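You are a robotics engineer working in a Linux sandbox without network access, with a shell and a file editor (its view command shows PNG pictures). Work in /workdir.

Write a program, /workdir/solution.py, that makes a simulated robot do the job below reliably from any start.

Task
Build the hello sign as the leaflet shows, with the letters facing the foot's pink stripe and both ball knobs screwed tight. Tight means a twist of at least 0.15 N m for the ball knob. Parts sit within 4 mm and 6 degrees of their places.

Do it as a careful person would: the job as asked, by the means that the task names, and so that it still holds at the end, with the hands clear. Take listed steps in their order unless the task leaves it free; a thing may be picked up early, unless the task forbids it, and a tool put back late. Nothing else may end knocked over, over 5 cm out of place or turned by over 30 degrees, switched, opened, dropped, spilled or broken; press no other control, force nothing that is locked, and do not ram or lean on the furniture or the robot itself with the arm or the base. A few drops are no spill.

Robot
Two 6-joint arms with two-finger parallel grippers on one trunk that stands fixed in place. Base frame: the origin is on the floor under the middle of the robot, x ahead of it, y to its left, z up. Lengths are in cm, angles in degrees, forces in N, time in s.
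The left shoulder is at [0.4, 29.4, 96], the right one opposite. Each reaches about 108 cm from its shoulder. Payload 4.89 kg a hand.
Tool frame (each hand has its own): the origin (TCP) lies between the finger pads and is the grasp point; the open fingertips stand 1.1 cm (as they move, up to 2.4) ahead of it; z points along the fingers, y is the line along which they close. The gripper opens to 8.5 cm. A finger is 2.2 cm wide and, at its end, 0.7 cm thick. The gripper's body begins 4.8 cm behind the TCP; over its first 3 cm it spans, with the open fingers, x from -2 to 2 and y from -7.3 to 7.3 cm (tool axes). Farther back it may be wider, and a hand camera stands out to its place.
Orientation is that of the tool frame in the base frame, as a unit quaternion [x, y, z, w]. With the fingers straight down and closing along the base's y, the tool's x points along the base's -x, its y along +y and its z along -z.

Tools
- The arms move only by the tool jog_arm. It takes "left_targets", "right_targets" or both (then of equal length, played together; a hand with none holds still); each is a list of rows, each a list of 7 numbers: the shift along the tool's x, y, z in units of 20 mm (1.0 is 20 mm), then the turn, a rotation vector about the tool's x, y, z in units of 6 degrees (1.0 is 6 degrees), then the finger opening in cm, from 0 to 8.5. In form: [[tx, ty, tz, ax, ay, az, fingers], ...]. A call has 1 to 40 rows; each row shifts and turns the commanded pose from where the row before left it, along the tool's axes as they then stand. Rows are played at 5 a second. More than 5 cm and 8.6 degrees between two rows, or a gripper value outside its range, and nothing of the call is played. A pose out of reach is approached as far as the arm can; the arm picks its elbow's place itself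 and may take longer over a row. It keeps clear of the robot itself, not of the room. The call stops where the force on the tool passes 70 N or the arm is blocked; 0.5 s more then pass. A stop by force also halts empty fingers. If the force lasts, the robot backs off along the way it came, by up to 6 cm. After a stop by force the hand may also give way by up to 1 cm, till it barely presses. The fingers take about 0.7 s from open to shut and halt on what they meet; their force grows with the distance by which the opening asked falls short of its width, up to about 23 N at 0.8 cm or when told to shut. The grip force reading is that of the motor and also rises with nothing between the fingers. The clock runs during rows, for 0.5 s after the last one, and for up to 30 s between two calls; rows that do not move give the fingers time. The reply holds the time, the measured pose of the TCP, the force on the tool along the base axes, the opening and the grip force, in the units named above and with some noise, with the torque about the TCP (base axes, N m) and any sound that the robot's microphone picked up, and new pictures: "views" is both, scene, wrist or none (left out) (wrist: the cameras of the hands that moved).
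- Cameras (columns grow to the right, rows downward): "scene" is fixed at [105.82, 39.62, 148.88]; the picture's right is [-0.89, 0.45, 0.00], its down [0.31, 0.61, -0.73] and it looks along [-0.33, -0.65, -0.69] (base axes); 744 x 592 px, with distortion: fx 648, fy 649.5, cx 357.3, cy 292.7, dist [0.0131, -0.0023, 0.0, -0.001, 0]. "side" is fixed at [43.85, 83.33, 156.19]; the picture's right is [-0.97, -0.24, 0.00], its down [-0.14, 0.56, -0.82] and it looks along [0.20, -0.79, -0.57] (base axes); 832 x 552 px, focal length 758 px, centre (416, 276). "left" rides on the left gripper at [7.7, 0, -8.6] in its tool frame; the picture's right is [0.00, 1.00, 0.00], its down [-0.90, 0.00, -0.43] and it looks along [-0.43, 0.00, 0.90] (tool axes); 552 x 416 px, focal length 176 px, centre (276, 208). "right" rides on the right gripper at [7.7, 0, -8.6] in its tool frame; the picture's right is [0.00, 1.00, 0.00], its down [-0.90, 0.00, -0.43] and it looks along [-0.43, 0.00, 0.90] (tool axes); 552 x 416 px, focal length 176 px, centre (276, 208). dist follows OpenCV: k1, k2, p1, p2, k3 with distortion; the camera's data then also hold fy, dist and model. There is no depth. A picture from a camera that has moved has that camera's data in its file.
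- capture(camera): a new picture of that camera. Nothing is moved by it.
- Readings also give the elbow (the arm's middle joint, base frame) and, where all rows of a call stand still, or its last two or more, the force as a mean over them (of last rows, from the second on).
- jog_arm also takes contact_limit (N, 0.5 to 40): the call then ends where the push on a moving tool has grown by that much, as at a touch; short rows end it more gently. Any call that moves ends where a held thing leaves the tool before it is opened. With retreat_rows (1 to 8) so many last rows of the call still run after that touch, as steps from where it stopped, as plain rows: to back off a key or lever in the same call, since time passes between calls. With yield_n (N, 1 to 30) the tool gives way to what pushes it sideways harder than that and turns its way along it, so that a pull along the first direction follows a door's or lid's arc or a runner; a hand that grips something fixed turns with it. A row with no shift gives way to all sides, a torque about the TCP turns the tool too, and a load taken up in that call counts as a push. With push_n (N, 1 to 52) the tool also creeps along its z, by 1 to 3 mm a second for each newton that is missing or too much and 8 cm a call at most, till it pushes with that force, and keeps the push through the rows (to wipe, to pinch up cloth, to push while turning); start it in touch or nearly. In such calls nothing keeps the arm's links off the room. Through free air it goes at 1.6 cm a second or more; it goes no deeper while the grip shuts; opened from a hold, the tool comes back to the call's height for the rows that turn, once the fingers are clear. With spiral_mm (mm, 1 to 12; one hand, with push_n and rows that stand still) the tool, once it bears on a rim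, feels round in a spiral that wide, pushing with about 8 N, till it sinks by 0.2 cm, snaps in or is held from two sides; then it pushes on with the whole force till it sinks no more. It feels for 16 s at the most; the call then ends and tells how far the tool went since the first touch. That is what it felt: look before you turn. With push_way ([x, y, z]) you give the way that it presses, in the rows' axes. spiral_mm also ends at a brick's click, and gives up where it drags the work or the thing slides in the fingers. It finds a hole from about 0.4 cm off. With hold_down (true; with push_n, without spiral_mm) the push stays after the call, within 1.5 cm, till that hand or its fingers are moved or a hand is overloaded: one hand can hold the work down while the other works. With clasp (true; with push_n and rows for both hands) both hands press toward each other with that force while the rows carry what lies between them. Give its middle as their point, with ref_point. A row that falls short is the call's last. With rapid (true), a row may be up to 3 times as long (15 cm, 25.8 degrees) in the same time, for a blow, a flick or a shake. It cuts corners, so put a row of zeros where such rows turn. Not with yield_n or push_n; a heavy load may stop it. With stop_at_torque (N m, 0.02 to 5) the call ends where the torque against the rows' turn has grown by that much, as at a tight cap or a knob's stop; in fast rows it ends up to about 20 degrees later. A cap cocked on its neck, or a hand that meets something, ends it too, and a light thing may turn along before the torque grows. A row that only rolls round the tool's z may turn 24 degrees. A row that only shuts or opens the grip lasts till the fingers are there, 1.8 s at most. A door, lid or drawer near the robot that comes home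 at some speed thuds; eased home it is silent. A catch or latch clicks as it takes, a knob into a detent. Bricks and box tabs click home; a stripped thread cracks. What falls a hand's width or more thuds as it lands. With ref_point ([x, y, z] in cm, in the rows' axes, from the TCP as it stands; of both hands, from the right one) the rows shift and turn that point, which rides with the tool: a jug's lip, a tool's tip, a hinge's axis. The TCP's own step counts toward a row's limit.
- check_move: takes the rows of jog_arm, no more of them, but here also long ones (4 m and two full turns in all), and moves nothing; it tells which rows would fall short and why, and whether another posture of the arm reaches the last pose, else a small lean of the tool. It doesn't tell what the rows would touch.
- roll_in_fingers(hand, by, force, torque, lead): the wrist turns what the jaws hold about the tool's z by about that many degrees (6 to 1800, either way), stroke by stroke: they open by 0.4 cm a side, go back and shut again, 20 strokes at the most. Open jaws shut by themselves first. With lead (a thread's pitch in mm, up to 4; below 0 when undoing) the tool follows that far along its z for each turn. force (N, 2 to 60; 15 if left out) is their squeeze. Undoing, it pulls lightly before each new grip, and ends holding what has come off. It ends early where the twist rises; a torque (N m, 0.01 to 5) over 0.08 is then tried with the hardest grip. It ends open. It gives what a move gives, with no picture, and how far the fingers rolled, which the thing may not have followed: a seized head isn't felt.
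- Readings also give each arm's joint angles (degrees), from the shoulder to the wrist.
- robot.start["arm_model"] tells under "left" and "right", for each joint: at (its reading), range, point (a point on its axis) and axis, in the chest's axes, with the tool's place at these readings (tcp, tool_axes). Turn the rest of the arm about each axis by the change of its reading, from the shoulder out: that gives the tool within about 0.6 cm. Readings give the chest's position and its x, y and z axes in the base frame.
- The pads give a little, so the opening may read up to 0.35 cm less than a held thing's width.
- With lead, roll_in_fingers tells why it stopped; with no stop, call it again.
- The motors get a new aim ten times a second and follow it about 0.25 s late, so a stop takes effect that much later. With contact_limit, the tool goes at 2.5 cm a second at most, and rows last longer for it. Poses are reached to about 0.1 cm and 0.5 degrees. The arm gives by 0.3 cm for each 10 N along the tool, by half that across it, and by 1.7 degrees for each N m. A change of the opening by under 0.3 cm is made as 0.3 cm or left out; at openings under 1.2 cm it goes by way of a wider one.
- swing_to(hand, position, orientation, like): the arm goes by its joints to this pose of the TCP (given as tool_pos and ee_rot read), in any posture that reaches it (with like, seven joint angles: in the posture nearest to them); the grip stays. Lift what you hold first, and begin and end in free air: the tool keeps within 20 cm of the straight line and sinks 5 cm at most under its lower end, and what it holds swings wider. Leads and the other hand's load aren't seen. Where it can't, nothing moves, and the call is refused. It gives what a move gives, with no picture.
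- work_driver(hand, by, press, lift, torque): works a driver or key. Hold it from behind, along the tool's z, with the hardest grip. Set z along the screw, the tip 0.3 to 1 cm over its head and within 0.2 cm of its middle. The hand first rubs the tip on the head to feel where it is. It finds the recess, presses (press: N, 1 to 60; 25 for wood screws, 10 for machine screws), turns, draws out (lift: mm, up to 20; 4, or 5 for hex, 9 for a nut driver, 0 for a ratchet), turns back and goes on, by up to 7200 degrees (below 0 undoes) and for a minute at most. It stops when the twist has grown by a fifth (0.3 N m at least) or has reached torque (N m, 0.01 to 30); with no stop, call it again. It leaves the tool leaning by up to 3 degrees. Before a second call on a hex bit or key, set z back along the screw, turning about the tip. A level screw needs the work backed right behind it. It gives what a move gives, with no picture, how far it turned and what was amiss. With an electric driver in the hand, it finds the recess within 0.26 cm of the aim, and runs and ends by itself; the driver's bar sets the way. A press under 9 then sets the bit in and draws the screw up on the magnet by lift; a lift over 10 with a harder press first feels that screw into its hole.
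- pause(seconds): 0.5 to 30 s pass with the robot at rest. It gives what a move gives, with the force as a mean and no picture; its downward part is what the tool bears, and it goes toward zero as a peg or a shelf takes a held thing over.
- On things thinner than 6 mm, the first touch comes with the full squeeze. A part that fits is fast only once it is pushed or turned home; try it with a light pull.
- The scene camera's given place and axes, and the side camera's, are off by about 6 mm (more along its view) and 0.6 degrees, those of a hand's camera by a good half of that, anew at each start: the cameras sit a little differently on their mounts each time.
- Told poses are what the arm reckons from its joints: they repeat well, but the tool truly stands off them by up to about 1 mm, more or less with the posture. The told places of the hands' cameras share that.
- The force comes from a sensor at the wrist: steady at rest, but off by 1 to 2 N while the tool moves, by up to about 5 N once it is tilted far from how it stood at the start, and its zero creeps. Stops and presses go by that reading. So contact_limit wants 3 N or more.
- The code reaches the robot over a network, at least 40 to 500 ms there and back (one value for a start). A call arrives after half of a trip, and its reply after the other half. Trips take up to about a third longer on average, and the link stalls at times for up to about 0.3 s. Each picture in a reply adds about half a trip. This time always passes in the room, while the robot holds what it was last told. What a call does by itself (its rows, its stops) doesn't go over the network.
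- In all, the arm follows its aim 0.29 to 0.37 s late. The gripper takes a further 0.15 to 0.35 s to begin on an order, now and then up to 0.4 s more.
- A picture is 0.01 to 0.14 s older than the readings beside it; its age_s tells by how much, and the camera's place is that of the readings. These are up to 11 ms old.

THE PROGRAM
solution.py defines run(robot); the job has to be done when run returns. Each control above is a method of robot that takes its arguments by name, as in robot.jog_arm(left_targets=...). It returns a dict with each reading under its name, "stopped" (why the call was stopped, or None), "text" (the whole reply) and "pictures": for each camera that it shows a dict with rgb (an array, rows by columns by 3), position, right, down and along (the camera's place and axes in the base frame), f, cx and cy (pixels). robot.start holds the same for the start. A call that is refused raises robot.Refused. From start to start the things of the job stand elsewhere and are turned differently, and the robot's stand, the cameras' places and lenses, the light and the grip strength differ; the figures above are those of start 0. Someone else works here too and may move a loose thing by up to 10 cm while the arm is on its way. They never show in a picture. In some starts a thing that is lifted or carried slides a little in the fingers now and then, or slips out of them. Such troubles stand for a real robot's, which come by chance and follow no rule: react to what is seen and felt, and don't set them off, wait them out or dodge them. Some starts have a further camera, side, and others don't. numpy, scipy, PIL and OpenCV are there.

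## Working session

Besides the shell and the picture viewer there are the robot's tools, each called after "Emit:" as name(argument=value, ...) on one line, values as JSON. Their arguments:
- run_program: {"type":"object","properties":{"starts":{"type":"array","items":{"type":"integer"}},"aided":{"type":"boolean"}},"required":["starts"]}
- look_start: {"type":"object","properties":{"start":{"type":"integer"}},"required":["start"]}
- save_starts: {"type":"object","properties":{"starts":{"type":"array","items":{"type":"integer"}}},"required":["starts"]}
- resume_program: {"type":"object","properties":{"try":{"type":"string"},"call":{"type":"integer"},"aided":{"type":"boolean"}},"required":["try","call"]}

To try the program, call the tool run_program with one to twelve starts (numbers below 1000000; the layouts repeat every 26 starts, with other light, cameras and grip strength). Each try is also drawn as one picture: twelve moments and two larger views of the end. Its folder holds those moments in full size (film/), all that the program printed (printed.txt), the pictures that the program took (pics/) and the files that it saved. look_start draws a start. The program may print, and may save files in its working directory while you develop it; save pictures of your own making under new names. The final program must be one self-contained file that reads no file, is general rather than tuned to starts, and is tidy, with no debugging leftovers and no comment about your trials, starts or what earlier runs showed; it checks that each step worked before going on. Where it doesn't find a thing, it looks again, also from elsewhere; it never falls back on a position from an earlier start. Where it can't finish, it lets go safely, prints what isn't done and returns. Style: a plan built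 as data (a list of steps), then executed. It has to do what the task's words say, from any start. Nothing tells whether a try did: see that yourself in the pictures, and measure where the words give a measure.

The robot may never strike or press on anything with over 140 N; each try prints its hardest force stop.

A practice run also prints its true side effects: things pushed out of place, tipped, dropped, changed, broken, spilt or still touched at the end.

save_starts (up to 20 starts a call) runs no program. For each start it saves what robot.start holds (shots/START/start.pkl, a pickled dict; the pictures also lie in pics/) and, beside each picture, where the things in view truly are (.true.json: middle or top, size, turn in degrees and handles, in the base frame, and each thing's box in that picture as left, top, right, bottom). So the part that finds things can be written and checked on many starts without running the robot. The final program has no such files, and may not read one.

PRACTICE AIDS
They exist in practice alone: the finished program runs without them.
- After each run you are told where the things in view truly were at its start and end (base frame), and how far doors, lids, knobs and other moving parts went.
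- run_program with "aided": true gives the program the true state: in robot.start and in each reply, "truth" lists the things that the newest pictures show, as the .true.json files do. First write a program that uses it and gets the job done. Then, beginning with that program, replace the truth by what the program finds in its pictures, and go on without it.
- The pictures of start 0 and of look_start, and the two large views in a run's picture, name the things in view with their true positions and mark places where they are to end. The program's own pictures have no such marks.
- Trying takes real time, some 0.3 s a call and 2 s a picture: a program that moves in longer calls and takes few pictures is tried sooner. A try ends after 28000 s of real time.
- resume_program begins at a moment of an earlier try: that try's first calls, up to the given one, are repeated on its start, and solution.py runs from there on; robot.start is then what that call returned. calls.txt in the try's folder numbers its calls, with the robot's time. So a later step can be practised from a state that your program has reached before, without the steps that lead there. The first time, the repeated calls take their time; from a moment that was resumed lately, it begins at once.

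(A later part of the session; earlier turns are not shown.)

```bash
cd /workdir; ls; wc -l dev/*.py; cat lib.py; cat mkd.sh; ls -d */ ; ls runs 2>/dev/null | tail -20
```

```text
dev
k0.py
lib.py
mk.sh
mkd.sh
mock.py
par.sh
pics
runs
sh.py
shots
solution.py
start0
t1.py
t10.py
t11.py
t12.py
t13.py
t14.py
t15.py
t2.py
t20.py
t21.py
t22.py
t23.py
t24.py
t25.py
t26.py
t27.py
t3.py
t30.py
t3p.py
t4.py
t5.py
t6.py
t7.py
t8.py
t9.py
tr.py
v
   182 dev/a_geom.py
    96 dev/b_arm.py
   238 dev/c_kit.py
   239 dev/d_plan.py
    99 dev/e_arm.py
   344 dev/f_see.py
   148 dev/g_bench.py
   140 dev/h_eyes.py
   372 dev/i_build.py
    24 dev/x1.py
    15 dev/x10.py
    38 dev/x2.py
    26 dev/x3.py
    19 dev/x4.py
    27 dev/x5.py
    18 dev/x6.py
    13 dev/x7.py
     9 dev/x8.py
     5 dev/x9.py
    60 dev/x_base.py
    99 dev/x_lab.py
    71 dev/x_log.py
    28 dev/x_truth.py
  2310 total
import sh,glob,sys,json,pickle,time
for f in ('a_geom','b_arm','c_kit','d_plan','e_arm','f_see','g_bench','h_eyes','i_build'): exec(compile(open(f'/workdir/dev/{f}.py').read(),f,'exec'))
np.set_printoptions(precision=2,suppress=True,linewidth=190)
def draw(view,things,blinds,f=2,box=None):
    im=sh.up(np.uint8(255*(view.rgb/255)**.7),f).copy()
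    for t in things:
        o=Outline(t,view,blinds(t));m=o.matches()
        for p,w,k in zip(o.pixels,o.weights,m):
            if w>.02:cv2.circle(im,tuple(int(x) for x in ((p+.5)*f-.5)*16),8,(0,255,0) if k>.3 else (255,0,0),-1,cv2.LINE_AA,4)
    if box is not None:
        c=(view.project(box[0][None])[0][0]*f).astype(int);r=box[1]*f;im=cv2.copyMakeBorder(im,2000,2000,2000,2000,0)[2000+c[1]-r:2000+c[1]+r,2000+c[0]-r:2000+c[0]+r]
    return im
def start_views(i):
    st=pickle.load(open(f'/workdir/shots/{i}/start.pkl','rb')) if isinstance(i,int) else i
    rb=Boxes.joined([Linkage(h,st).boxes(np.delete(st[h+'_joint angles'],2),8.5) for h in('left','right')])
    return [View(p,Camera((.4,.4,.5,.4,.4,.4) if c in('left','right') else (.6,.6,1,.6,.6,.6)),rb) for c,p in st['pictures'].items() if c!='side']
def data_views(run):
    S=sh.load(run);st=pickle.load(open(f'/workdir/runs/{run}/start.pkl','rb'));tr={}
    for s in S:
        for t in s['r']['truth']:tr[(t['name'],tuple(t['centre']))]=t
    h=S[1]['cam'];o='left' if h=='right' else 'right';L=Linkage(h,st);q=np.delete(st[o+'_joint angles'],2)
    idle=Linkage(o,st).boxes([q[0],-30,115,85,90,q[5]],8.5);cams={h:Camera((.4,.4,.5,.4,.4,.4)),'scene':Camera((.6,.6,1,.6,.6,.6))};V=[]
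    for s in S:
        p=s['pic']
        if s['cam']==h:T=pose(p['position'],np.stack([p['right'],p['down'],p['along']],1))@inverse(CAMERA_IN_TOOL)
        else:T=L.tool(np.delete(st[h+'_joint angles'],2));T[2,3]=106
        V.append(View(p,cams[s['cam']],Boxes.joined([idle,L.boxes(L.solve(T)[0],8.5)])))
    return V,list(cams.values()),list(tr.values()),st
NAMES={'foot':'sign foot','post':'grooved post','rail':'top rail','knob':'ball knob','heart':'heart topper','tulip block':'tulip block','tile holder':'tile holder'}
def true_pose(t):
    n=t['name'];P=pose(t['centre'])@turn(Z,t['yaw']);tilt=t['tilt']
    return {'sign foot':lambda:P@shift(z=-2),'tulip block':lambda:P@shift(z=-1.6),'tile holder':lambda:P@shift(z=-1.15)@turn(Z,90),
      'grooved post':lambda:P@turn(X,90 if tilt>45 else 0)@shift(z=-12.35),'letter tile':lambda:P@turn(X,-90 if tilt>45 else 0)@shift(y=.1),'top rail':lambda:P,
      'heart topper':lambda:P@shift(z=-2.25),'wooden tulip':lambda:P@shift(z=-t['size'][2]/2),'ball knob':lambda:P@turn(Y,-tilt)@shift(z=.27)}[n]()
def error(th,tr):
    k=th.kind;n=NAMES.get(k.name,'letter tile' if 'letter' in k.name else 'wooden tulip')
    c=[Thing(k,true_pose(t)) for t in tr if t['name']==n]
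    if not c:return None
    b=min(c,key=lambda o:np.linalg.norm(o.middle-th.middle))
    return th.middle-b.middle,min(apart(th.pose@a,b.pose)[1] for a in k.alike)
KINDS={k.name:k for k in (*PARTS,FOOT,BLOCK,HOLDER,LEAFLET)}
def caps(run):
    run=glob.glob(f'/workdir/runs/{run:03d}_*')[0] if isinstance(run,int) else run
    f=open(run+'/caps.pkl','rb');out=[]
    while True:
        try:out.append(pickle.load(f))
        except Exception:return out
def view_of(c,cams=None):
    cam=cams[c['cam']] if cams else Camera((.4,.4,.5,.4,.4,.4),c['error'])
    v=View(c['pic'],cam,Boxes(*c['boxes']));v.table_hue=c['hue'];v.n=c['n'];return v
def things_of(c):return [Thing(KINDS[n],P,True,s) for n,P,s in c['things']]
def crop(view,p,r_cm,size=260,gamma=.75):
    px,d,_=view.project(np.array([p],float));r=r_cm*view.focal[0]/d[0];f=size/2/r
    M=np.array([[f,0,size/2-f*px[0,0]],[0,f,size/2-f*px[0,1]]]);im=cv2.warpAffine(np.uint8(255*(view.rgb/255)**gamma),M,(size,size),flags=cv2.INTER_CUBIC)
    cv2.putText(im,str(getattr(view,'n','')),(2,12),0,.45,(0,255,0),1);return im,M
def crop_fit(view,thing,blinds,r_cm,p=None,size=260):
    im,M=crop(view,thing.middle if p is None else p,r_cm,size);o=Outline(thing,view,blinds)
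    for q,w,k in zip(o.pixels@M[:,:2].T+M[:,2],o.weights,o.matches()):
        if w>.02:cv2.circle(im,tuple(int(x) for x in q),1,(0,255,0) if k>.3 else (255,0,0),-1)
    return im
#!/bin/bash
./mk.sh a_geom.py b_arm.py c_kit.py d_plan.py e_arm.py f_see.py g_bench.py h_eyes.py i_build.py "$@"
dev/
pics/
runs/
shots/
start0/
v/
011_start0
012_start0
013_start0
014_start0
015_start0
016_start0
017_start0
018_start0
019_start0
020_start0
021_start0
022_start0
023_start0
024_start0
025_start0
026_start0
029_start0
030_start0
031_start0
032_start3
```

```bash
cd /workdir; cat dev/a_geom.py dev/b_arm.py dev/c_kit.py
```

```text
"""Builds the HELLO sign.

Lengths are in cm and angles in degrees. A pose is a 4 x 4 matrix in the base frame.
"""
import collections
import contextlib
import functools
import itertools
from dataclasses import astuple, dataclass, field

import cv2
import numpy as np
from scipy.spatial import ConvexHull
from scipy.spatial.transform import Rotation


# ---------------------------------------------------------------- geometry

X, Y, Z = np.eye(3)


def unit(v):
    v = np.asarray(v, float)
    return v / np.maximum(np.linalg.norm(v, axis=-1, keepdims=True), 1e-12)


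def pose(place=(0, 0, 0), axes=None):
    place = np.asarray(place, float)
    axes = np.eye(3) if axes is None else np.asarray(axes, float)
    out = np.zeros(np.broadcast_shapes(place.shape[:-1], axes.shape[:-2]) + (4, 4))
    out[..., :3, :3], out[..., :3, 3], out[..., 3, 3] = axes, place, 1
    return out


def shift(x=0.0, y=0.0, z=0.0):
    return pose(np.stack(np.broadcast_arrays(x, y, z), -1))


def turn(axis, degrees):
    vectors = np.radians(np.asarray(degrees, float))[..., None] * unit(axis)
    axes = Rotation.from_rotvec(vectors.reshape(-1, 3)).as_matrix()
    return pose(axes=axes.reshape(vectors.shape + (3,)))


def aimed(place, z, y):
    """The pose at a place whose z is as given and whose y is as near as can be to the one given."""
    z = unit(z)
    x = unit(np.cross(y, z))
    return pose(place, np.stack(np.broadcast_arrays(x, np.cross(z, x), z), -1))


def inverse(frame):
    axes = np.swapaxes(frame[..., :3, :3], -1, -2)
    return pose(-(axes @ frame[..., :3, 3:])[..., 0], axes)


def carry(frame, points):
    return np.asarray(points, float) @ np.swapaxes(frame[..., :3, :3], -1, -2) + frame[..., None, :3, 3]


def twisted(frame, twist):
    """The frame shifted and turned along its own axes by six numbers (cm, radians)."""
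    return frame @ pose(twist[:3], Rotation.from_rotvec(twist[3:]).as_matrix())


def twist_between(a, b):
    step = inverse(a) @ b
    return np.r_[step[:3, 3], Rotation.from_matrix(step[:3, :3]).as_rotvec()]


def apart(a, b):
    """Distance (cm) and angle (degrees) between two poses."""
    twist = twist_between(a, b)
    return np.linalg.norm(twist[:3]), np.degrees(np.linalg.norm(twist[3:]))


def between(a, b, count):
    """Poses along the straight way from a (left out) to b."""
    share = np.arange(1, count + 1)[:, None] / count
    twist = twist_between(a, b)
    return a @ pose(share * twist[:3], Rotation.from_rotvec(share * twist[3:]).as_matrix())


def heading(direction):
    return np.degrees(np.arctan2(direction[1], direction[0]))


def grid(xs, ys, z=0.0):
    return np.stack(np.broadcast_arrays(np.asarray(xs, float)[:, None], ys, z), -1)


@dataclass
class Boxes:
    """Oriented boxes: their poses and half sizes."""
    frames: np.ndarray
    halves: np.ndarray

    @staticmethod
    def spanning(*spans):
        """Upright boxes, each given as (x0, x1, y0, y1, z0, z1)."""
        spans = np.array(spans, float).reshape(-1, 3, 2)
        return Boxes(pose(spans.mean(2)), np.abs(spans[..., 1] - spans[..., 0]) / 2)

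    @staticmethod
    def joined(groups):
        groups = [Boxes.spanning(), *groups]
        return Boxes(np.concatenate([g.frames for g in groups]), np.concatenate([g.halves for g in groups]))

    def at(self, frame):
        return Boxes(frame @ self.frames, self.halves)

    def grown(self, by):
        return Boxes(self.frames, np.maximum(self.halves + by, 1e-3))

    def only(self, which):
        return Boxes(self.frames[which], self.halves[which])

    def corners(self):
        signs = np.array(list(itertools.product((-1, 1), repeat=3)))
        return carry(self.frames, self.halves[:, None] * signs).reshape(-1, 3)

    def local(self, points):
        axes = self.frames[:, :3, :3]
        offsets = np.einsum("kij,ki->kj", axes, self.frames[:, :3, 3])
        flat = points.reshape(-1, 3) @ axes.transpose(1, 0, 2).reshape(3, -1)
        return flat.reshape(points.shape[:-1] + offsets.shape) - offsets

    def distances(self, points):
        """Distance from each point to each box; 0 inside."""
        beyond = np.maximum(np.abs(self.local(points)) - self.halves, 0)
        return np.sqrt(np.einsum("...i,...i->...", beyond, beyond))

    def hide(self, eye, points):
        """Which of a list of points have a box between them and the eye."""
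        rays, starts = points - eye, self.local(eye)
        along = unit(rays) @ (self.frames[:, :3, 3] - eye).T
        n, k = np.nonzero(along * np.abs(along) > (starts ** 2).sum(1) - (self.halves ** 2).sum(1))
        way = np.einsum("nij,ni->nj", self.frames[k, :3, :3], rays[n])
        way = np.where(np.abs(way) < 1e-9, 1e-9, way)
        middle, spread = -starts[k] / way, self.halves[k] / np.abs(way)
        enter, leave = (middle - spread).max(1), (middle + spread).min(1)
        return np.bincount(n[(enter < leave) & (enter < 1) & (leave > 0)], minlength=len(points)) > 0


NOTHING = Boxes.spanning()


def separation(frames_a, halves_a, frames_b, halves_b):
    """The widest gap between paired boxes along any separating axis; negative where they overlap."""
    back = np.swapaxes(frames_a[:, :3, :3], 1, 2)
    axes = back @ frames_b[:, :3, :3]
    offset = (back @ (frames_b[:, :3, 3:] - frames_a[:, :3, 3:]))[..., 0]
    size = np.abs(axes)
    gap_a = np.abs(offset) - halves_a - np.einsum("nij,nj->ni", size, halves_b)
    gap_b = np.abs(np.einsum("nij,ni->nj", axes, offset)) - halves_b - np.einsum("nij,ni->nj", size, halves_a)
    one, two = [1, 2, 0], [2, 0, 1]
    across = (np.abs(offset[:, two, None] * axes[:, one] - offset[:, one, None] * axes[:, two])
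              - halves_a[:, one, None] * size[:, two] - halves_a[:, two, None] * size[:, one]
              - halves_b[:, None, one] * size[:, :, two] - halves_b[:, None, two] * size[:, :, one])
    length = np.sqrt(np.maximum(1 - axes ** 2, 1e-12))
    gap_c = np.where(length > 0.05, across / length, -np.inf)
    return np.maximum(np.maximum(gap_a.max(1), gap_b.max(1)), gap_c.max((1, 2)))


def clearance(frames, halves, obstacles, enough):
    """For each of many sets of boxes, how far it stays from the obstacles, up to `enough`."""
    halves = np.broadcast_to(halves, frames.shape[:2] + (3,))
    result = np.full(len(frames), float(enough))
    if not frames.size or not len(obstacles.frames):
        return result
    centres, radii = frames[..., :3, 3], np.linalg.norm(halves, axis=-1)
    middle = centres.mean(1)
    extent = (np.linalg.norm(centres - middle[:, None], axis=-1) + radii).max(1)
    sets, others = np.nonzero(obstacles.distances(middle) < extent[:, None] + enough)
    for first in range(0, len(sets), 20000):
        n, k = sets[first:first + 20000], others[first:first + 20000]
        local = (centres[n] - obstacles.frames[k, None, :3, 3]) @ obstacles.frames[k, :3, :3]
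        beyond = np.maximum(np.abs(local) - obstacles.halves[k, None], 0)
        pair, m = np.nonzero(np.einsum("...i,...i->...", beyond, beyond) < (radii[n] + enough) ** 2)
        n, k = n[pair], k[pair]
        np.minimum.at(result, n, separation(frames[n, m], halves[n, m], obstacles.frames[k], obstacles.halves[k]))
    return result


# ---------------------------------------------------------------- the robot's build

UPPER_ARM, FOREARM, WRIST_ASIDE, WRIST_ON, HAND_LENGTH = 42.5, 39.2, 13.4, 10.0, 24.2
JOINT_LOW = np.array([-165, -90, 11, -60, 18, -173.5])
JOINT_HIGH = np.array([165, 105, 158, 268, 162, 173.5])
JOINT_SWEEP = np.radians([85, 85, 55, 30, 27, 12])
TOOL_AT_ZERO = pose(axes=[[-1, 0, 0], [0, 0, 1], [0, 1, 0]])
CAMERA_IN_TOOL = aimed((7.7, 0, -8.6), (-0.43, 0, 0.903), (-0.903, 0, -0.43))
WIDEST = 8.5
ARM_BALLS = [np.array(balls, float) for balls in (
    [(0, 13.8, z, 7.5) for z in (-27, -18, -9, 0)] + [(0, 7, 0, 7.0), (0, 0.7, 0, 7.0)],
    [(0, 0.7, z, 6.8) for z in (-31, -25, -19, -14, -9, -4.5, 0)] + [(0, 8, 0, 4.7)],
    [(x, 0, 0, 4.7) for x in (-12, -8, -4)],
    [(0, 0, z, 4.5) for z in (-26.3, -22, -18, -15)])]
ARM_RADII = np.concatenate(ARM_BALLS)[:, 3]
FOREARM_BALLS = slice(0, 14)
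HAND_MARGINS = np.array([0.1] * 2 + [0.15] * 2 + [0.3] * 9)[:, None]


class Linkage:
    """One arm's kinematics, elbow up and wrist outward. The left arm is the right one's mirror image."""

    def __init__(self, side, start):
        self.side = side
        self.base = np.add(start["chest position"], start["arm_model"][side]["point"][0])
        hand = 1 if side == "right" else -1
        self.mirror = pose(self.base, np.diag([1, hand, 1]))
        self.unmirror = np.diag([1.0, hand, 1, 1])

    def links(self, joints):
        """The frames of the turret, the elbow, the forearm's end and the wrist, and the tool's pose."""
        q = np.moveaxis(np.asarray(joints, float), -1, 0)
        turret = self.mirror @ turn(Z, q[0])
        elbow = turret @ turn(Y, q[1]) @ shift(z=UPPER_ARM)
        end = elbow @ turn(Y, q[2]) @ shift(z=FOREARM)
        wrist = end @ turn(Y, -q[3]) @ shift(WRIST_ON, WRIST_ASIDE)
        tool = wrist @ turn(X, -q[4]) @ turn(Y, q[5]) @ TOOL_AT_ZERO @ shift(z=HAND_LENGTH) @ self.unmirror
        return turret, elbow, end, wrist, tool

    def tool(self, joints):
        return self.links(joints)[-1]

    def solve(self, tools):
        """Joint angles for tool poses, and whether each pose is within reach."""
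        local = inverse(self.mirror) @ tools @ self.unmirror
        wrist = local[..., :3, 3] - HAND_LENGTH * local[..., :3, 2]
        out = np.sqrt(np.maximum(wrist[..., 0] ** 2 + wrist[..., 1] ** 2 - WRIST_ASIDE ** 2, 1e-9))
        swing = np.arctan2(wrist[..., 1], wrist[..., 0]) - np.arctan2(WRIST_ASIDE, out)
        m = turn(Z, -np.degrees(swing)) @ local @ inverse(TOOL_AT_ZERO)
        pitch = np.arctan2(-m[..., 0, 1], -m[..., 2, 1])
        bend = np.arccos(np.clip(m[..., 1, 1], -1, 1))
        roll = np.arctan2(-m[..., 1, 0], m[..., 1, 2])
        far, high = out - WRIST_ON * np.cos(pitch), wrist[..., 2] + WRIST_ON * np.sin(pitch)
        cosine = (far ** 2 + high ** 2 - UPPER_ARM ** 2 - FOREARM ** 2) / (2 * UPPER_ARM * FOREARM)
        elbow = np.arccos(np.clip(cosine, -1, 1))
        shoulder = np.arctan2(far, high) - np.arctan2(FOREARM * np.sin(elbow), UPPER_ARM + FOREARM * np.cos(elbow))
        joints = np.degrees(np.stack([swing, shoulder, elbow, shoulder + elbow - pitch, bend, roll], -1))
        joints[..., 3] = (joints[..., 3] + 76) % 360 - 76
        return joints, ((joints >= JOINT_LOW) & (joints <= JOINT_HIGH)).all(-1)

    def balls(self, links):
        """The middles of the balls that stand for the arm."""
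        return np.concatenate([carry(frame, balls[:, :3]) for frame, balls in zip(links[1:], ARM_BALLS)], -2)

    def boxes(self, joints, gap):
        """The whole arm and its hand as boxes."""
        links = self.links(joints)
        turret, elbow = links[0][:3, 3], links[1][:3, 3]
        upper_arm = np.linspace(turret, elbow, 6) + 13.8 * links[0][:3, 1]
        middles, radii = np.vstack([self.balls(links), upper_arm]), np.r_[ARM_RADII, [6.5] * 6]
        return Boxes.joined([Boxes(pose(middles), np.outer(radii, [0.9] * 3)),
                             hand_shape(round(float(gap), 1)).grown(0.1).at(links[-1])])


def fingertip(gap):
    """How far the fingertips stand ahead of the TCP at an opening."""
    return np.sqrt(5.7 ** 2 - (np.asarray(gap) / 2 - 0.55) ** 2) - 3.27


@functools.lru_cache(None)
def hand_shape(gap):
    """The hand as boxes in the tool frame; the pads come first."""
    tip, inner = float(fingertip(gap)), gap / 2
    spans = [(1.1, 0.7, 3.75, 0.0), (0.8, 1.25, 4.2, 0.7), (1.4, 3.1, 5.4, 3.8)]
    fingers = Boxes.spanning(*[(-x, x, side * inner, side * (inner + y), tip - back, tip - front)
                               for x, y, back, front in spans for side in (-1, 1)])
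    ends = np.array([(0, inner + 2.5, tip - 5), (0, min(5.9 + 0.15 * gap, 6.6), -6.2 - 0.29 * gap)])
    ends = np.array([ends * (1, -1, 1), ends])
    along = ends[:, 1] - ends[:, 0]
    levers = Boxes(aimed(ends.mean(1), along, X), np.tile([0.6, 1.4, np.linalg.norm(along[0]) / 2 + 0.5], (2, 1)))
    body = Boxes.spanning((-1.95, 1.95, -inner - 1.6, inner + 1.6, -6.5, tip - 4.1), (-2, 2, -6.4, 6.4, -9.7, -6.0),
                          (-3.75, 3.75, -3.9, 3.9, -14, -7.9), (-5.6, -3, -1.8, 1.8, -12, -8),
                          (3.7, 9.9, -1.3, 1.3, -12.4, -8.1))
    return Boxes.joined([fingers, levers, body])


# ---------------------------------------------------------------- the kit

HUES = {  # how a colour differs from the table's: direction and its spread, least and most strength
    "table": (0, 999, -1, 0.14), "white": (-135, 45, 0.13, 0.75), "pale": (80, 45, 0.1, 0.55), "brown": (35, 30, 0.22, 1.15),
    "gold": (76, 19, 0.36, 9), "orange": (25, 19, 0.62, 9), "pink": (-37, 20, 0.38, 1.8), "red": (-10, 16, 0.75, 9),
    "teal": (-172, 19, 0.65, 9), "blue": (-130, 20, 0.5, 9), "purple": (-78, 21, 0.45, 9), "green": (160, 40, 0.2, 1.3)}
COLOURS = [*HUES, "bright", "dark"]


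def slab(*span):
    return Boxes.spanning(span).corners()


def rings(place, *levels):
    """Points on circles round an upright line, each given by its height and radius."""
    return np.vstack([place + Z * z + 1.01 * radius * turn(Z, np.arange(0, 360, 22.5))[:, :3, 0] for z, radius in levels])


class Look:
    """What a thing looks like: convex patches, each of one colour. The first one's is the thing's own."""

    def __init__(self, *patches):
        self.colour = COLOURS.index(patches[0][0])
        self.colours = np.array([COLOURS.index(colour) for colour, _ in patches])
        self.middles = np.array([points.mean(0) for _, points in patches])
        hulls = [ConvexHull(points) for _, points in patches]
        planes = [np.unique(hull.equations.round(5), axis=0) for hull in hulls]
        self.planes, self.firsts = np.vstack(planes), np.cumsum([0, *map(len, planes)])[:-1]
        samples = []
        for number, hull in enumerate(hulls):
            for face, corner in zip(*np.nonzero(hull.neighbors > np.arange(hull.nsimplex)[:, None])):
                normals = hull.equations[[face, hull.neighbors[face, corner]], :3]
                a, b = hull.points[np.delete(hull.simplices[face], corner)]
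                count = int(min(np.linalg.norm(b - a) / 0.3, 40)) + 1
                if normals[0] @ normals[1] < 0.9999 and np.linalg.norm(b - a) > 0.06:
                    samples += [(a + (b - a) * (n + 0.5) / count, (b - a) / count, normals, number) for n in range(count)]
        self.points, self.steps, self.normals, self.patches = map(np.array, zip(*samples))

    def outline(self, eye):
        """The samples that lie on the patches' outlines as seen from a place, and that the thing itself leaves free."""
        front = np.einsum("nki,ni->nk", self.normals, eye - self.points) > 0
        rim = np.flatnonzero(front[:, 0] != front[:, 1])
        slope = (self.points[rim] - eye) @ self.planes[:, :3].T
        share = -(self.planes @ (*eye, 1) + 0.004) / np.where(slope == 0, 1e-9, slope)
        enter = np.maximum.reduceat(np.where(slope < 0, share, -np.inf), self.firsts, 1)
        leave = np.minimum.reduceat(np.where(slope < 0, np.inf, share), self.firsts, 1)
        alike = self.colours[self.patches[rim], None] == self.colours
        return rim[~((enter < leave) & (leave > 0) & (alike | (enter < 1))).any(1)]


@dataclass
class Grasps:
    """Ways to hold a part: the tool's pose in the part's frame, the width held, and how little it is liked."""
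    tools: np.ndarray
    widths: np.ndarray
    costs: np.ndarray

    @staticmethod
    def joined(groups):
        return Grasps(*(np.concatenate(column) for column in zip(*map(astuple, groups))))


def pinches(points, across, width, inward, angles, beyond, cost=0.0):
    """Grasps that close along `across`, come along `inward` turned by each angle, and pass each point by `beyond`."""
    tools, costs = [], []
    for point, angle, side in itertools.product(points, angles, (1, -1)):
        way = turn(across, angle)[:3, :3] @ inward
        depth = beyond(angle) if callable(beyond) else beyond
        tools.append(aimed(point + way * (depth - fingertip(width)), way, side * across))
        costs.append(cost(angle) if callable(cost) else cost)
    return Grasps(np.array(tools), np.full(len(tools), width), np.array(costs, float))


def down_to(floor):
    """For slanted fingers, how far they may pass a point so that their lower corner ends `floor` beyond it."""
    return lambda angle: (floor - 1.1 * abs(np.sin(np.radians(angle)))) / max(np.cos(np.radians(angle)), 0.5)


def by_slant(per_degree, straight=0.0):
    return lambda angle: straight + per_degree * abs(angle)


@dataclass(eq=False)
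class Kind:
    """A sort of thing.

    `alike` are the turns that leave it the same, `twins` those that leave its outline the same; `rests` are the ways
    to set it down on the table, and `lies` the ways in which it may be found there.
    """
    name: str
    boxes: Boxes
    look: Look
    grasps: Grasps = None
    alike: np.ndarray = field(default_factory=lambda: np.eye(4)[None])
    twins: np.ndarray = field(default_factory=lambda: np.eye(4)[None])
    rests: tuple = ()
    lies: tuple = (np.eye(4),)

    def __post_init__(self):
        self.middle = self.boxes.frames[0, :3, 3]
        if self.grasps is not None and np.abs(self.boxes.corners()).max() > 3:    # long enough to meet the hand
            hands = [hand_shape(width + 0.2).at(tool) for tool, width in zip(self.grasps.tools, self.grasps.widths)]
            room = clearance(np.array([hand.frames for hand in hands]), np.array([hand.halves for hand in hands]),
                             self.boxes, 1)
            self.grasps = Grasps(*(column[room > 0.05] for column in astuple(self.grasps)))


SLANTS = (-60, -45, -30, -15, 0, 15, 30, 45, 60)
ANY_TURN = turn(Z, np.arange(0, 360, 15))
HALF_TURN = turn(Z, [0, 180])
FLIPS = np.concatenate([HALF_TURN, turn(X, 180) @ HALF_TURN])
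TABLE_TOP = 74.0

TABLE = Kind("table", Boxes.spanning((0, 70, 0, 200, -5, 0)),
             Look(*[(colour, slab(0, 65, 0, 130, -0.01, 0)) for colour in ("table", "bright")]))

BOARD = turn(Y, 30)
LEAFLET = Kind("leaflet", Boxes.spanning((-0.2, 6, -21.2, 21.2, 0, 30.2)).at(BOARD),
               Look(("white", carry(BOARD, slab(0, 0.05, -21, 21, 0, 29.7)))))

FOOT = Kind(
    "foot", Boxes.spanning((-10, 10, -4, 4, 0, 4)),
    Look(("white", slab(-10, 10, -4, 4, 0, 4)), ("bright", slab(-10, 10, -4, 4, 3.99, 4.01)),
         ("pink", slab(-6, 6, -4.02, -4, 1.65, 2.35)),
         *[("dark", slab(x - 1.03, x + 1.03, -1.23, 1.23, 4.01, 4.02)) for x in (-4, 4)],
         *[("dark", rings((x, y, 0), (4.01, 0.34), (4.02, 0.34))) for x, y in ((-8, 2.1), (-8, -2.1), (8, 0))]),
    Grasps.joined([pinches([(x, 0, 2.6)], Y, 8.0, -Z, SLANTS[1:-1], 0.8, abs(x)) for x in (-1.5, 0, 1.5)]),
    twins=HALF_TURN)

BLOCK_HOLES = (-2.75, 2.75)
BLOCK = Kind(
    "tulip block", Boxes.spanning((-10.8, 10.8, -2.5, 2.5, 0, 3.2)),
    Look(("pale", slab(-10.8, 10.8, -2.5, 2.5, 0, 3.2)), ("bright", slab(-10.8, 10.8, -2.5, 2.5, 3.19, 3.21)),
         *[("dark", rings((x, 0, 0), (3.21, 0.34), (3.22, 0.34))) for x in BLOCK_HOLES]),
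    alike=HALF_TURN)

HOLDER = Kind(
    "tile holder", Boxes.spanning((-11, 11, -4.4, 4.4, 0, 1.0), *[
        (x - 1.0, x + 1.0, y - 0.6, y + 0.6, 1.0, 2.3) for x in np.arange(-2, 3) * 4.6 for y in (-3.8, 3.8)]),
    Look(("pale", slab(-11, 11, -4.4, 4.4, 0, 1.0)), ("bright", slab(-11, 11, -4.4, 4.4, 0.99, 1.01))),
    alike=HALF_TURN)

POST = Kind(
    "post", Boxes.spanning((-1, 1, -1.2, 1.2, 0, 22.5), (-0.6, -0.1, -0.25, 0.25, 22.5, 24.7)),
    Look(("brown", slab(-1, 1, -1.2, 1.2, 0, 22.5)), ("gold", rings((-0.35, 0, 0), (22.5, 0.26), (24.6, 0.26))),
         ("dark", slab(1, 1.01, -0.4, 0.4, 0, 22.5))),
    Grasps.joined(
        [pinches([(0, 0, z)], X, 2.0, side * Y, SLANTS, down_to(0.95), abs(z - 14) / 12)
         for z in (6, 10, 14, 17, 20) for side in (1, -1)]
        + [pinches([(0, 0, z)], Y, 2.4, side * X, SLANTS, down_to(0.75), abs(z - 14) / 12)
           for z in (10, 14, 19) for side in (1, -1)]
        + [pinches([(0, 0, 21.3)], Y, 2.4, -Z, (-30, -15, 0, 15, 30), 0.5)]),
    twins=shift(z=11.25) @ FLIPS @ shift(z=-11.25),
    rests=tuple(shift(z=1.2) @ turn(X, angle) @ shift(z=-12) for angle in (90, -90)),
    lies=(shift(z=1.2) @ turn(X, 90) @ shift(z=-11.25), shift(z=1) @ turn(Y, 90) @ shift(z=-11.25)))

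TILE_RESTS = (shift(z=1.9), shift(z=0.6) @ turn(X, -90))
TILE_GRASPS = Grasps.joined(
    [pinches([(0, -0.1, 0.6)], Y, 1.4, -Z, SLANTS, by_slant(-0.015, 1.0), by_slant(0.03)),
     pinches([(0, -0.1, -0.6)], Y, 1.4, Z, SLANTS, by_slant(-0.015, 1.0), 1.0),
     pinches([(1.0, -0.1, 0)], Y, 1.4, -X, (-45, -30, 0, 30, 45), 0.7, 1.0),
     pinches([(-1.0, -0.1, 0)], Y, 1.4, X, (-45, -30, 0, 30, 45), 0.7, 1.0),
     pinches([(2.3, -0.1, 1.0)], Y, 1.4, -Z, (38, 48), 0.8, 2.5),
     pinches([(-2.3, -0.1, 1.0)], Y, 1.4, -Z, (-38, -48), 0.8, 2.5),
     pinches([(0, 0, 0)], X, 7.4, Y, SLANTS, down_to(0.45), 1.5),
     pinches([(0, 0, 0)], X, 7.4, -Y, SLANTS, down_to(0.45), 1.5),
     pinches([(0, 0, 0)], X, 7.4, -Z, (-15, 0, 15), 0.3, 1.5),
     pinches([(0, 0, 0)], Z, 3.8, Y, (-45, -30, 0, 30, 45), down_to(0.45), 1.0),
     pinches([(0, 0, 0)], Z, 3.8, -Y, (-45, -30, 0, 30, 45), down_to(0.45), 1.0)])


def tile(letter, colour, strokes, symmetric=False):
    """A letter tile; each stroke of its letter is given as (x0, x1, z0, z1)."""
    return Kind(
        f"letter {letter}", Boxes.spanning((-2.9, 2.9, -0.8, 0.6, -1.9, 1.9), (-3.7, 3.7, -0.33, 0.33, -1.9, 1.9)),
        Look((colour, slab(-2.9, 2.9, -0.6, 0.6, -1.9, 1.9)), (colour, slab(-3.7, 3.7, -0.33, 0.33, -1.9, 1.9)),
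             *[("white", slab(x0, x1, -0.8, -0.6, z0, z1)) for x0, x1, z0, z1 in strokes]),
        TILE_GRASPS, twins=HALF_TURN if symmetric else FLIPS, rests=TILE_RESTS,
        lies=tuple(shift(z=z) @ rest for z in (0, 1) for rest in TILE_RESTS))


STEM, BASE = (-1.05, -0.45, -1.3, 1.3), (-1.05, 1.05, -1.3, -0.7)
TILE_H = tile("H", "pink", [STEM, (0.45, 1.05, -1.3, 1.3), (-0.5, 0.5, -0.3, 0.3)], symmetric=True)
TILE_E = tile("E", "teal", [STEM, BASE, (-1.05, 1.05, 0.7, 1.3), (-0.5, 0.8, -0.3, 0.3)])
TILE_L = tile("L", "blue", [STEM, BASE])
TILE_O = tile("O", "orange", [(-1.1, -0.6, -0.8, 0.8), (0.6, 1.1, -0.8, 0.8), (-0.7, 0.7, 0.75, 1.25),
                              (-0.7, 0.7, -1.25, -0.75)], symmetric=True)

RAIL = Kind(
    "rail", Boxes.spanning((-6, 6, -1.3, 1.3, -0.6, 0.6)),
    Look(("brown", slab(-6, 6, -1.3, 1.3, -0.6, 0.6)), ("dark", slab(-0.62, 0.62, -0.5, 0.5, 0.6, 0.61)),
         *[("dark", rings((x, 0, 0), (0.6, 0.35), (0.61, 0.35))) for x in (-4.35, 4.35)]),
    Grasps.joined([pinches([(x, 0, 0)], Y, 2.6, -Z, SLANTS[1:-1], down_to(0.4), by_slant(0.02, abs(x) / 3))
                   for x in (-4.5, -2.5, 0, 2.5, 4.5)]),
    alike=HALF_TURN, rests=(shift(z=0.6),), lies=(shift(z=0.6), shift(z=1.3) @ turn(X, 90)))

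KNOB_RESTS = (shift(z=1.35) @ turn(Y, -75), shift(z=1.9))
KNOB_UP = KNOB_RESTS[0][2, :3]
KNOB = Kind(
    "knob", Boxes.spanning((-1, 1, -1, 1, -1, 1), (-0.7, 0.7, -0.7, 0.7, -1.9, 0)),
    Look(("gold", rings(0, *[(1.35 * np.sin(a), 1.35 * np.cos(a)) for a in np.radians(np.arange(-60, 81, 20))])),
         ("gold", rings(0, (-1.9, 0.9), (-0.9, 0.9)))),
    Grasps.joined([pinches([(0, 0, 0)], Y, 2.7, -Z, np.arange(0, 76, 12.5), 0.6)]
                  + [pinches([(0, 0, 0)], unit(Y + skew * Z), 2.7, unit(skew * Y - Z), (50, 75), 0.6, 0.8)
                     for skew in (-0.2, 0.2)]
                  + [pinches([-0.3 * np.sign(across[2]) * across], across, 3.3, -KNOB_UP, (-57, -47, -35, 0, 35, 47, 57), 0.5, 30)
                     for across in turn(KNOB_UP, [30, 54, 78, 102, 126, 150])[:, :3, 1]]),
    alike=ANY_TURN, twins=turn(KNOB_UP, np.arange(0, 360, 30)), rests=KNOB_RESTS, lies=KNOB_RESTS)

LOBE = np.vstack([carry(shift(0.8, 0, 3.5) @ turn(X, 90), rings(0, (-0.6, 1), (0.6, 1))), slab(0, 0.2, -0.6, 0.6, 1.3, 2)])
FLAT_HEART = shift(z=0.7) @ turn(X, 90) @ shift(z=-3)
HEART = Kind(
    "heart", Boxes.spanning((-1.8, 1.8, -0.6, 0.6, 1.1, 4.5), (-0.6, 0.6, -0.5, 0.5, 0, 1.1)),
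    Look(("red", LOBE), ("red", LOBE * (-1, 1, 1)), ("red", slab(-1.1, 1.1, -0.8, 0.8, 1.1, 1.3))),
    Grasps.joined([pinches([(0, 0, 3.2)], Y, 1.2, -Z, np.arange(-60, 61, 7.5), 0.7, by_slant(0.02)),
                   pinches([(0, 0, 3.4)], X, 3.6, -Z, np.arange(-60, 61, 7.5), 0.7, 1.0)]),
    alike=HALF_TURN, rests=(FLAT_HEART,), lies=(shift(z=2.1), FLAT_HEART))


def tulip(name, colour, length):
    head = length - 1.2
    lying = shift(z=1.2) @ turn(Y, 90 - np.degrees(0.9 / head)) @ shift(z=-head)
    return Kind(
        f"{name} tulip", Boxes.spanning((-1.2, 1.2, -1.2, 1.2, head - 1.2, length), (-0.3, 0.3, -0.3, 0.3, 0, head)),
        Look((colour, rings(Z * length, (-3.1, 0.35), (-2.35, 0.95), (-1.3, 1.05), (0, 0.85))),
             ("green", rings(0, (0, 0.3), (length - 3.1, 0.3)))),
        Grasps.joined([pinches([(0, 0, head - 3.9)], Y, 0.6, -Z, (-75, -60, -45, 45, 60, 75), 0.8),
                       pinches([(0, 0, head)], Y, 2.4, -Z, SLANTS, 0.8, 1.5),
                       pinches([(0, 0, head)], Y, 2.4, -Z, (45, 60), 0.2, 2.0)]),
        alike=ANY_TURN, rests=(lying,), lies=(shift(z=0.6), lying))


TULIPS = RED_TULIP, PURPLE_TULIP, YELLOW_TULIP = (
    tulip("red", "red", 15.4), tulip("purple", "purple", 12.9), tulip("yellow", "gold", 10.4))
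TILES = (TILE_H, TILE_E, TILE_L, TILE_O)
PARTS = (POST, *TILES, RAIL, KNOB, HEART, *TULIPS)
```

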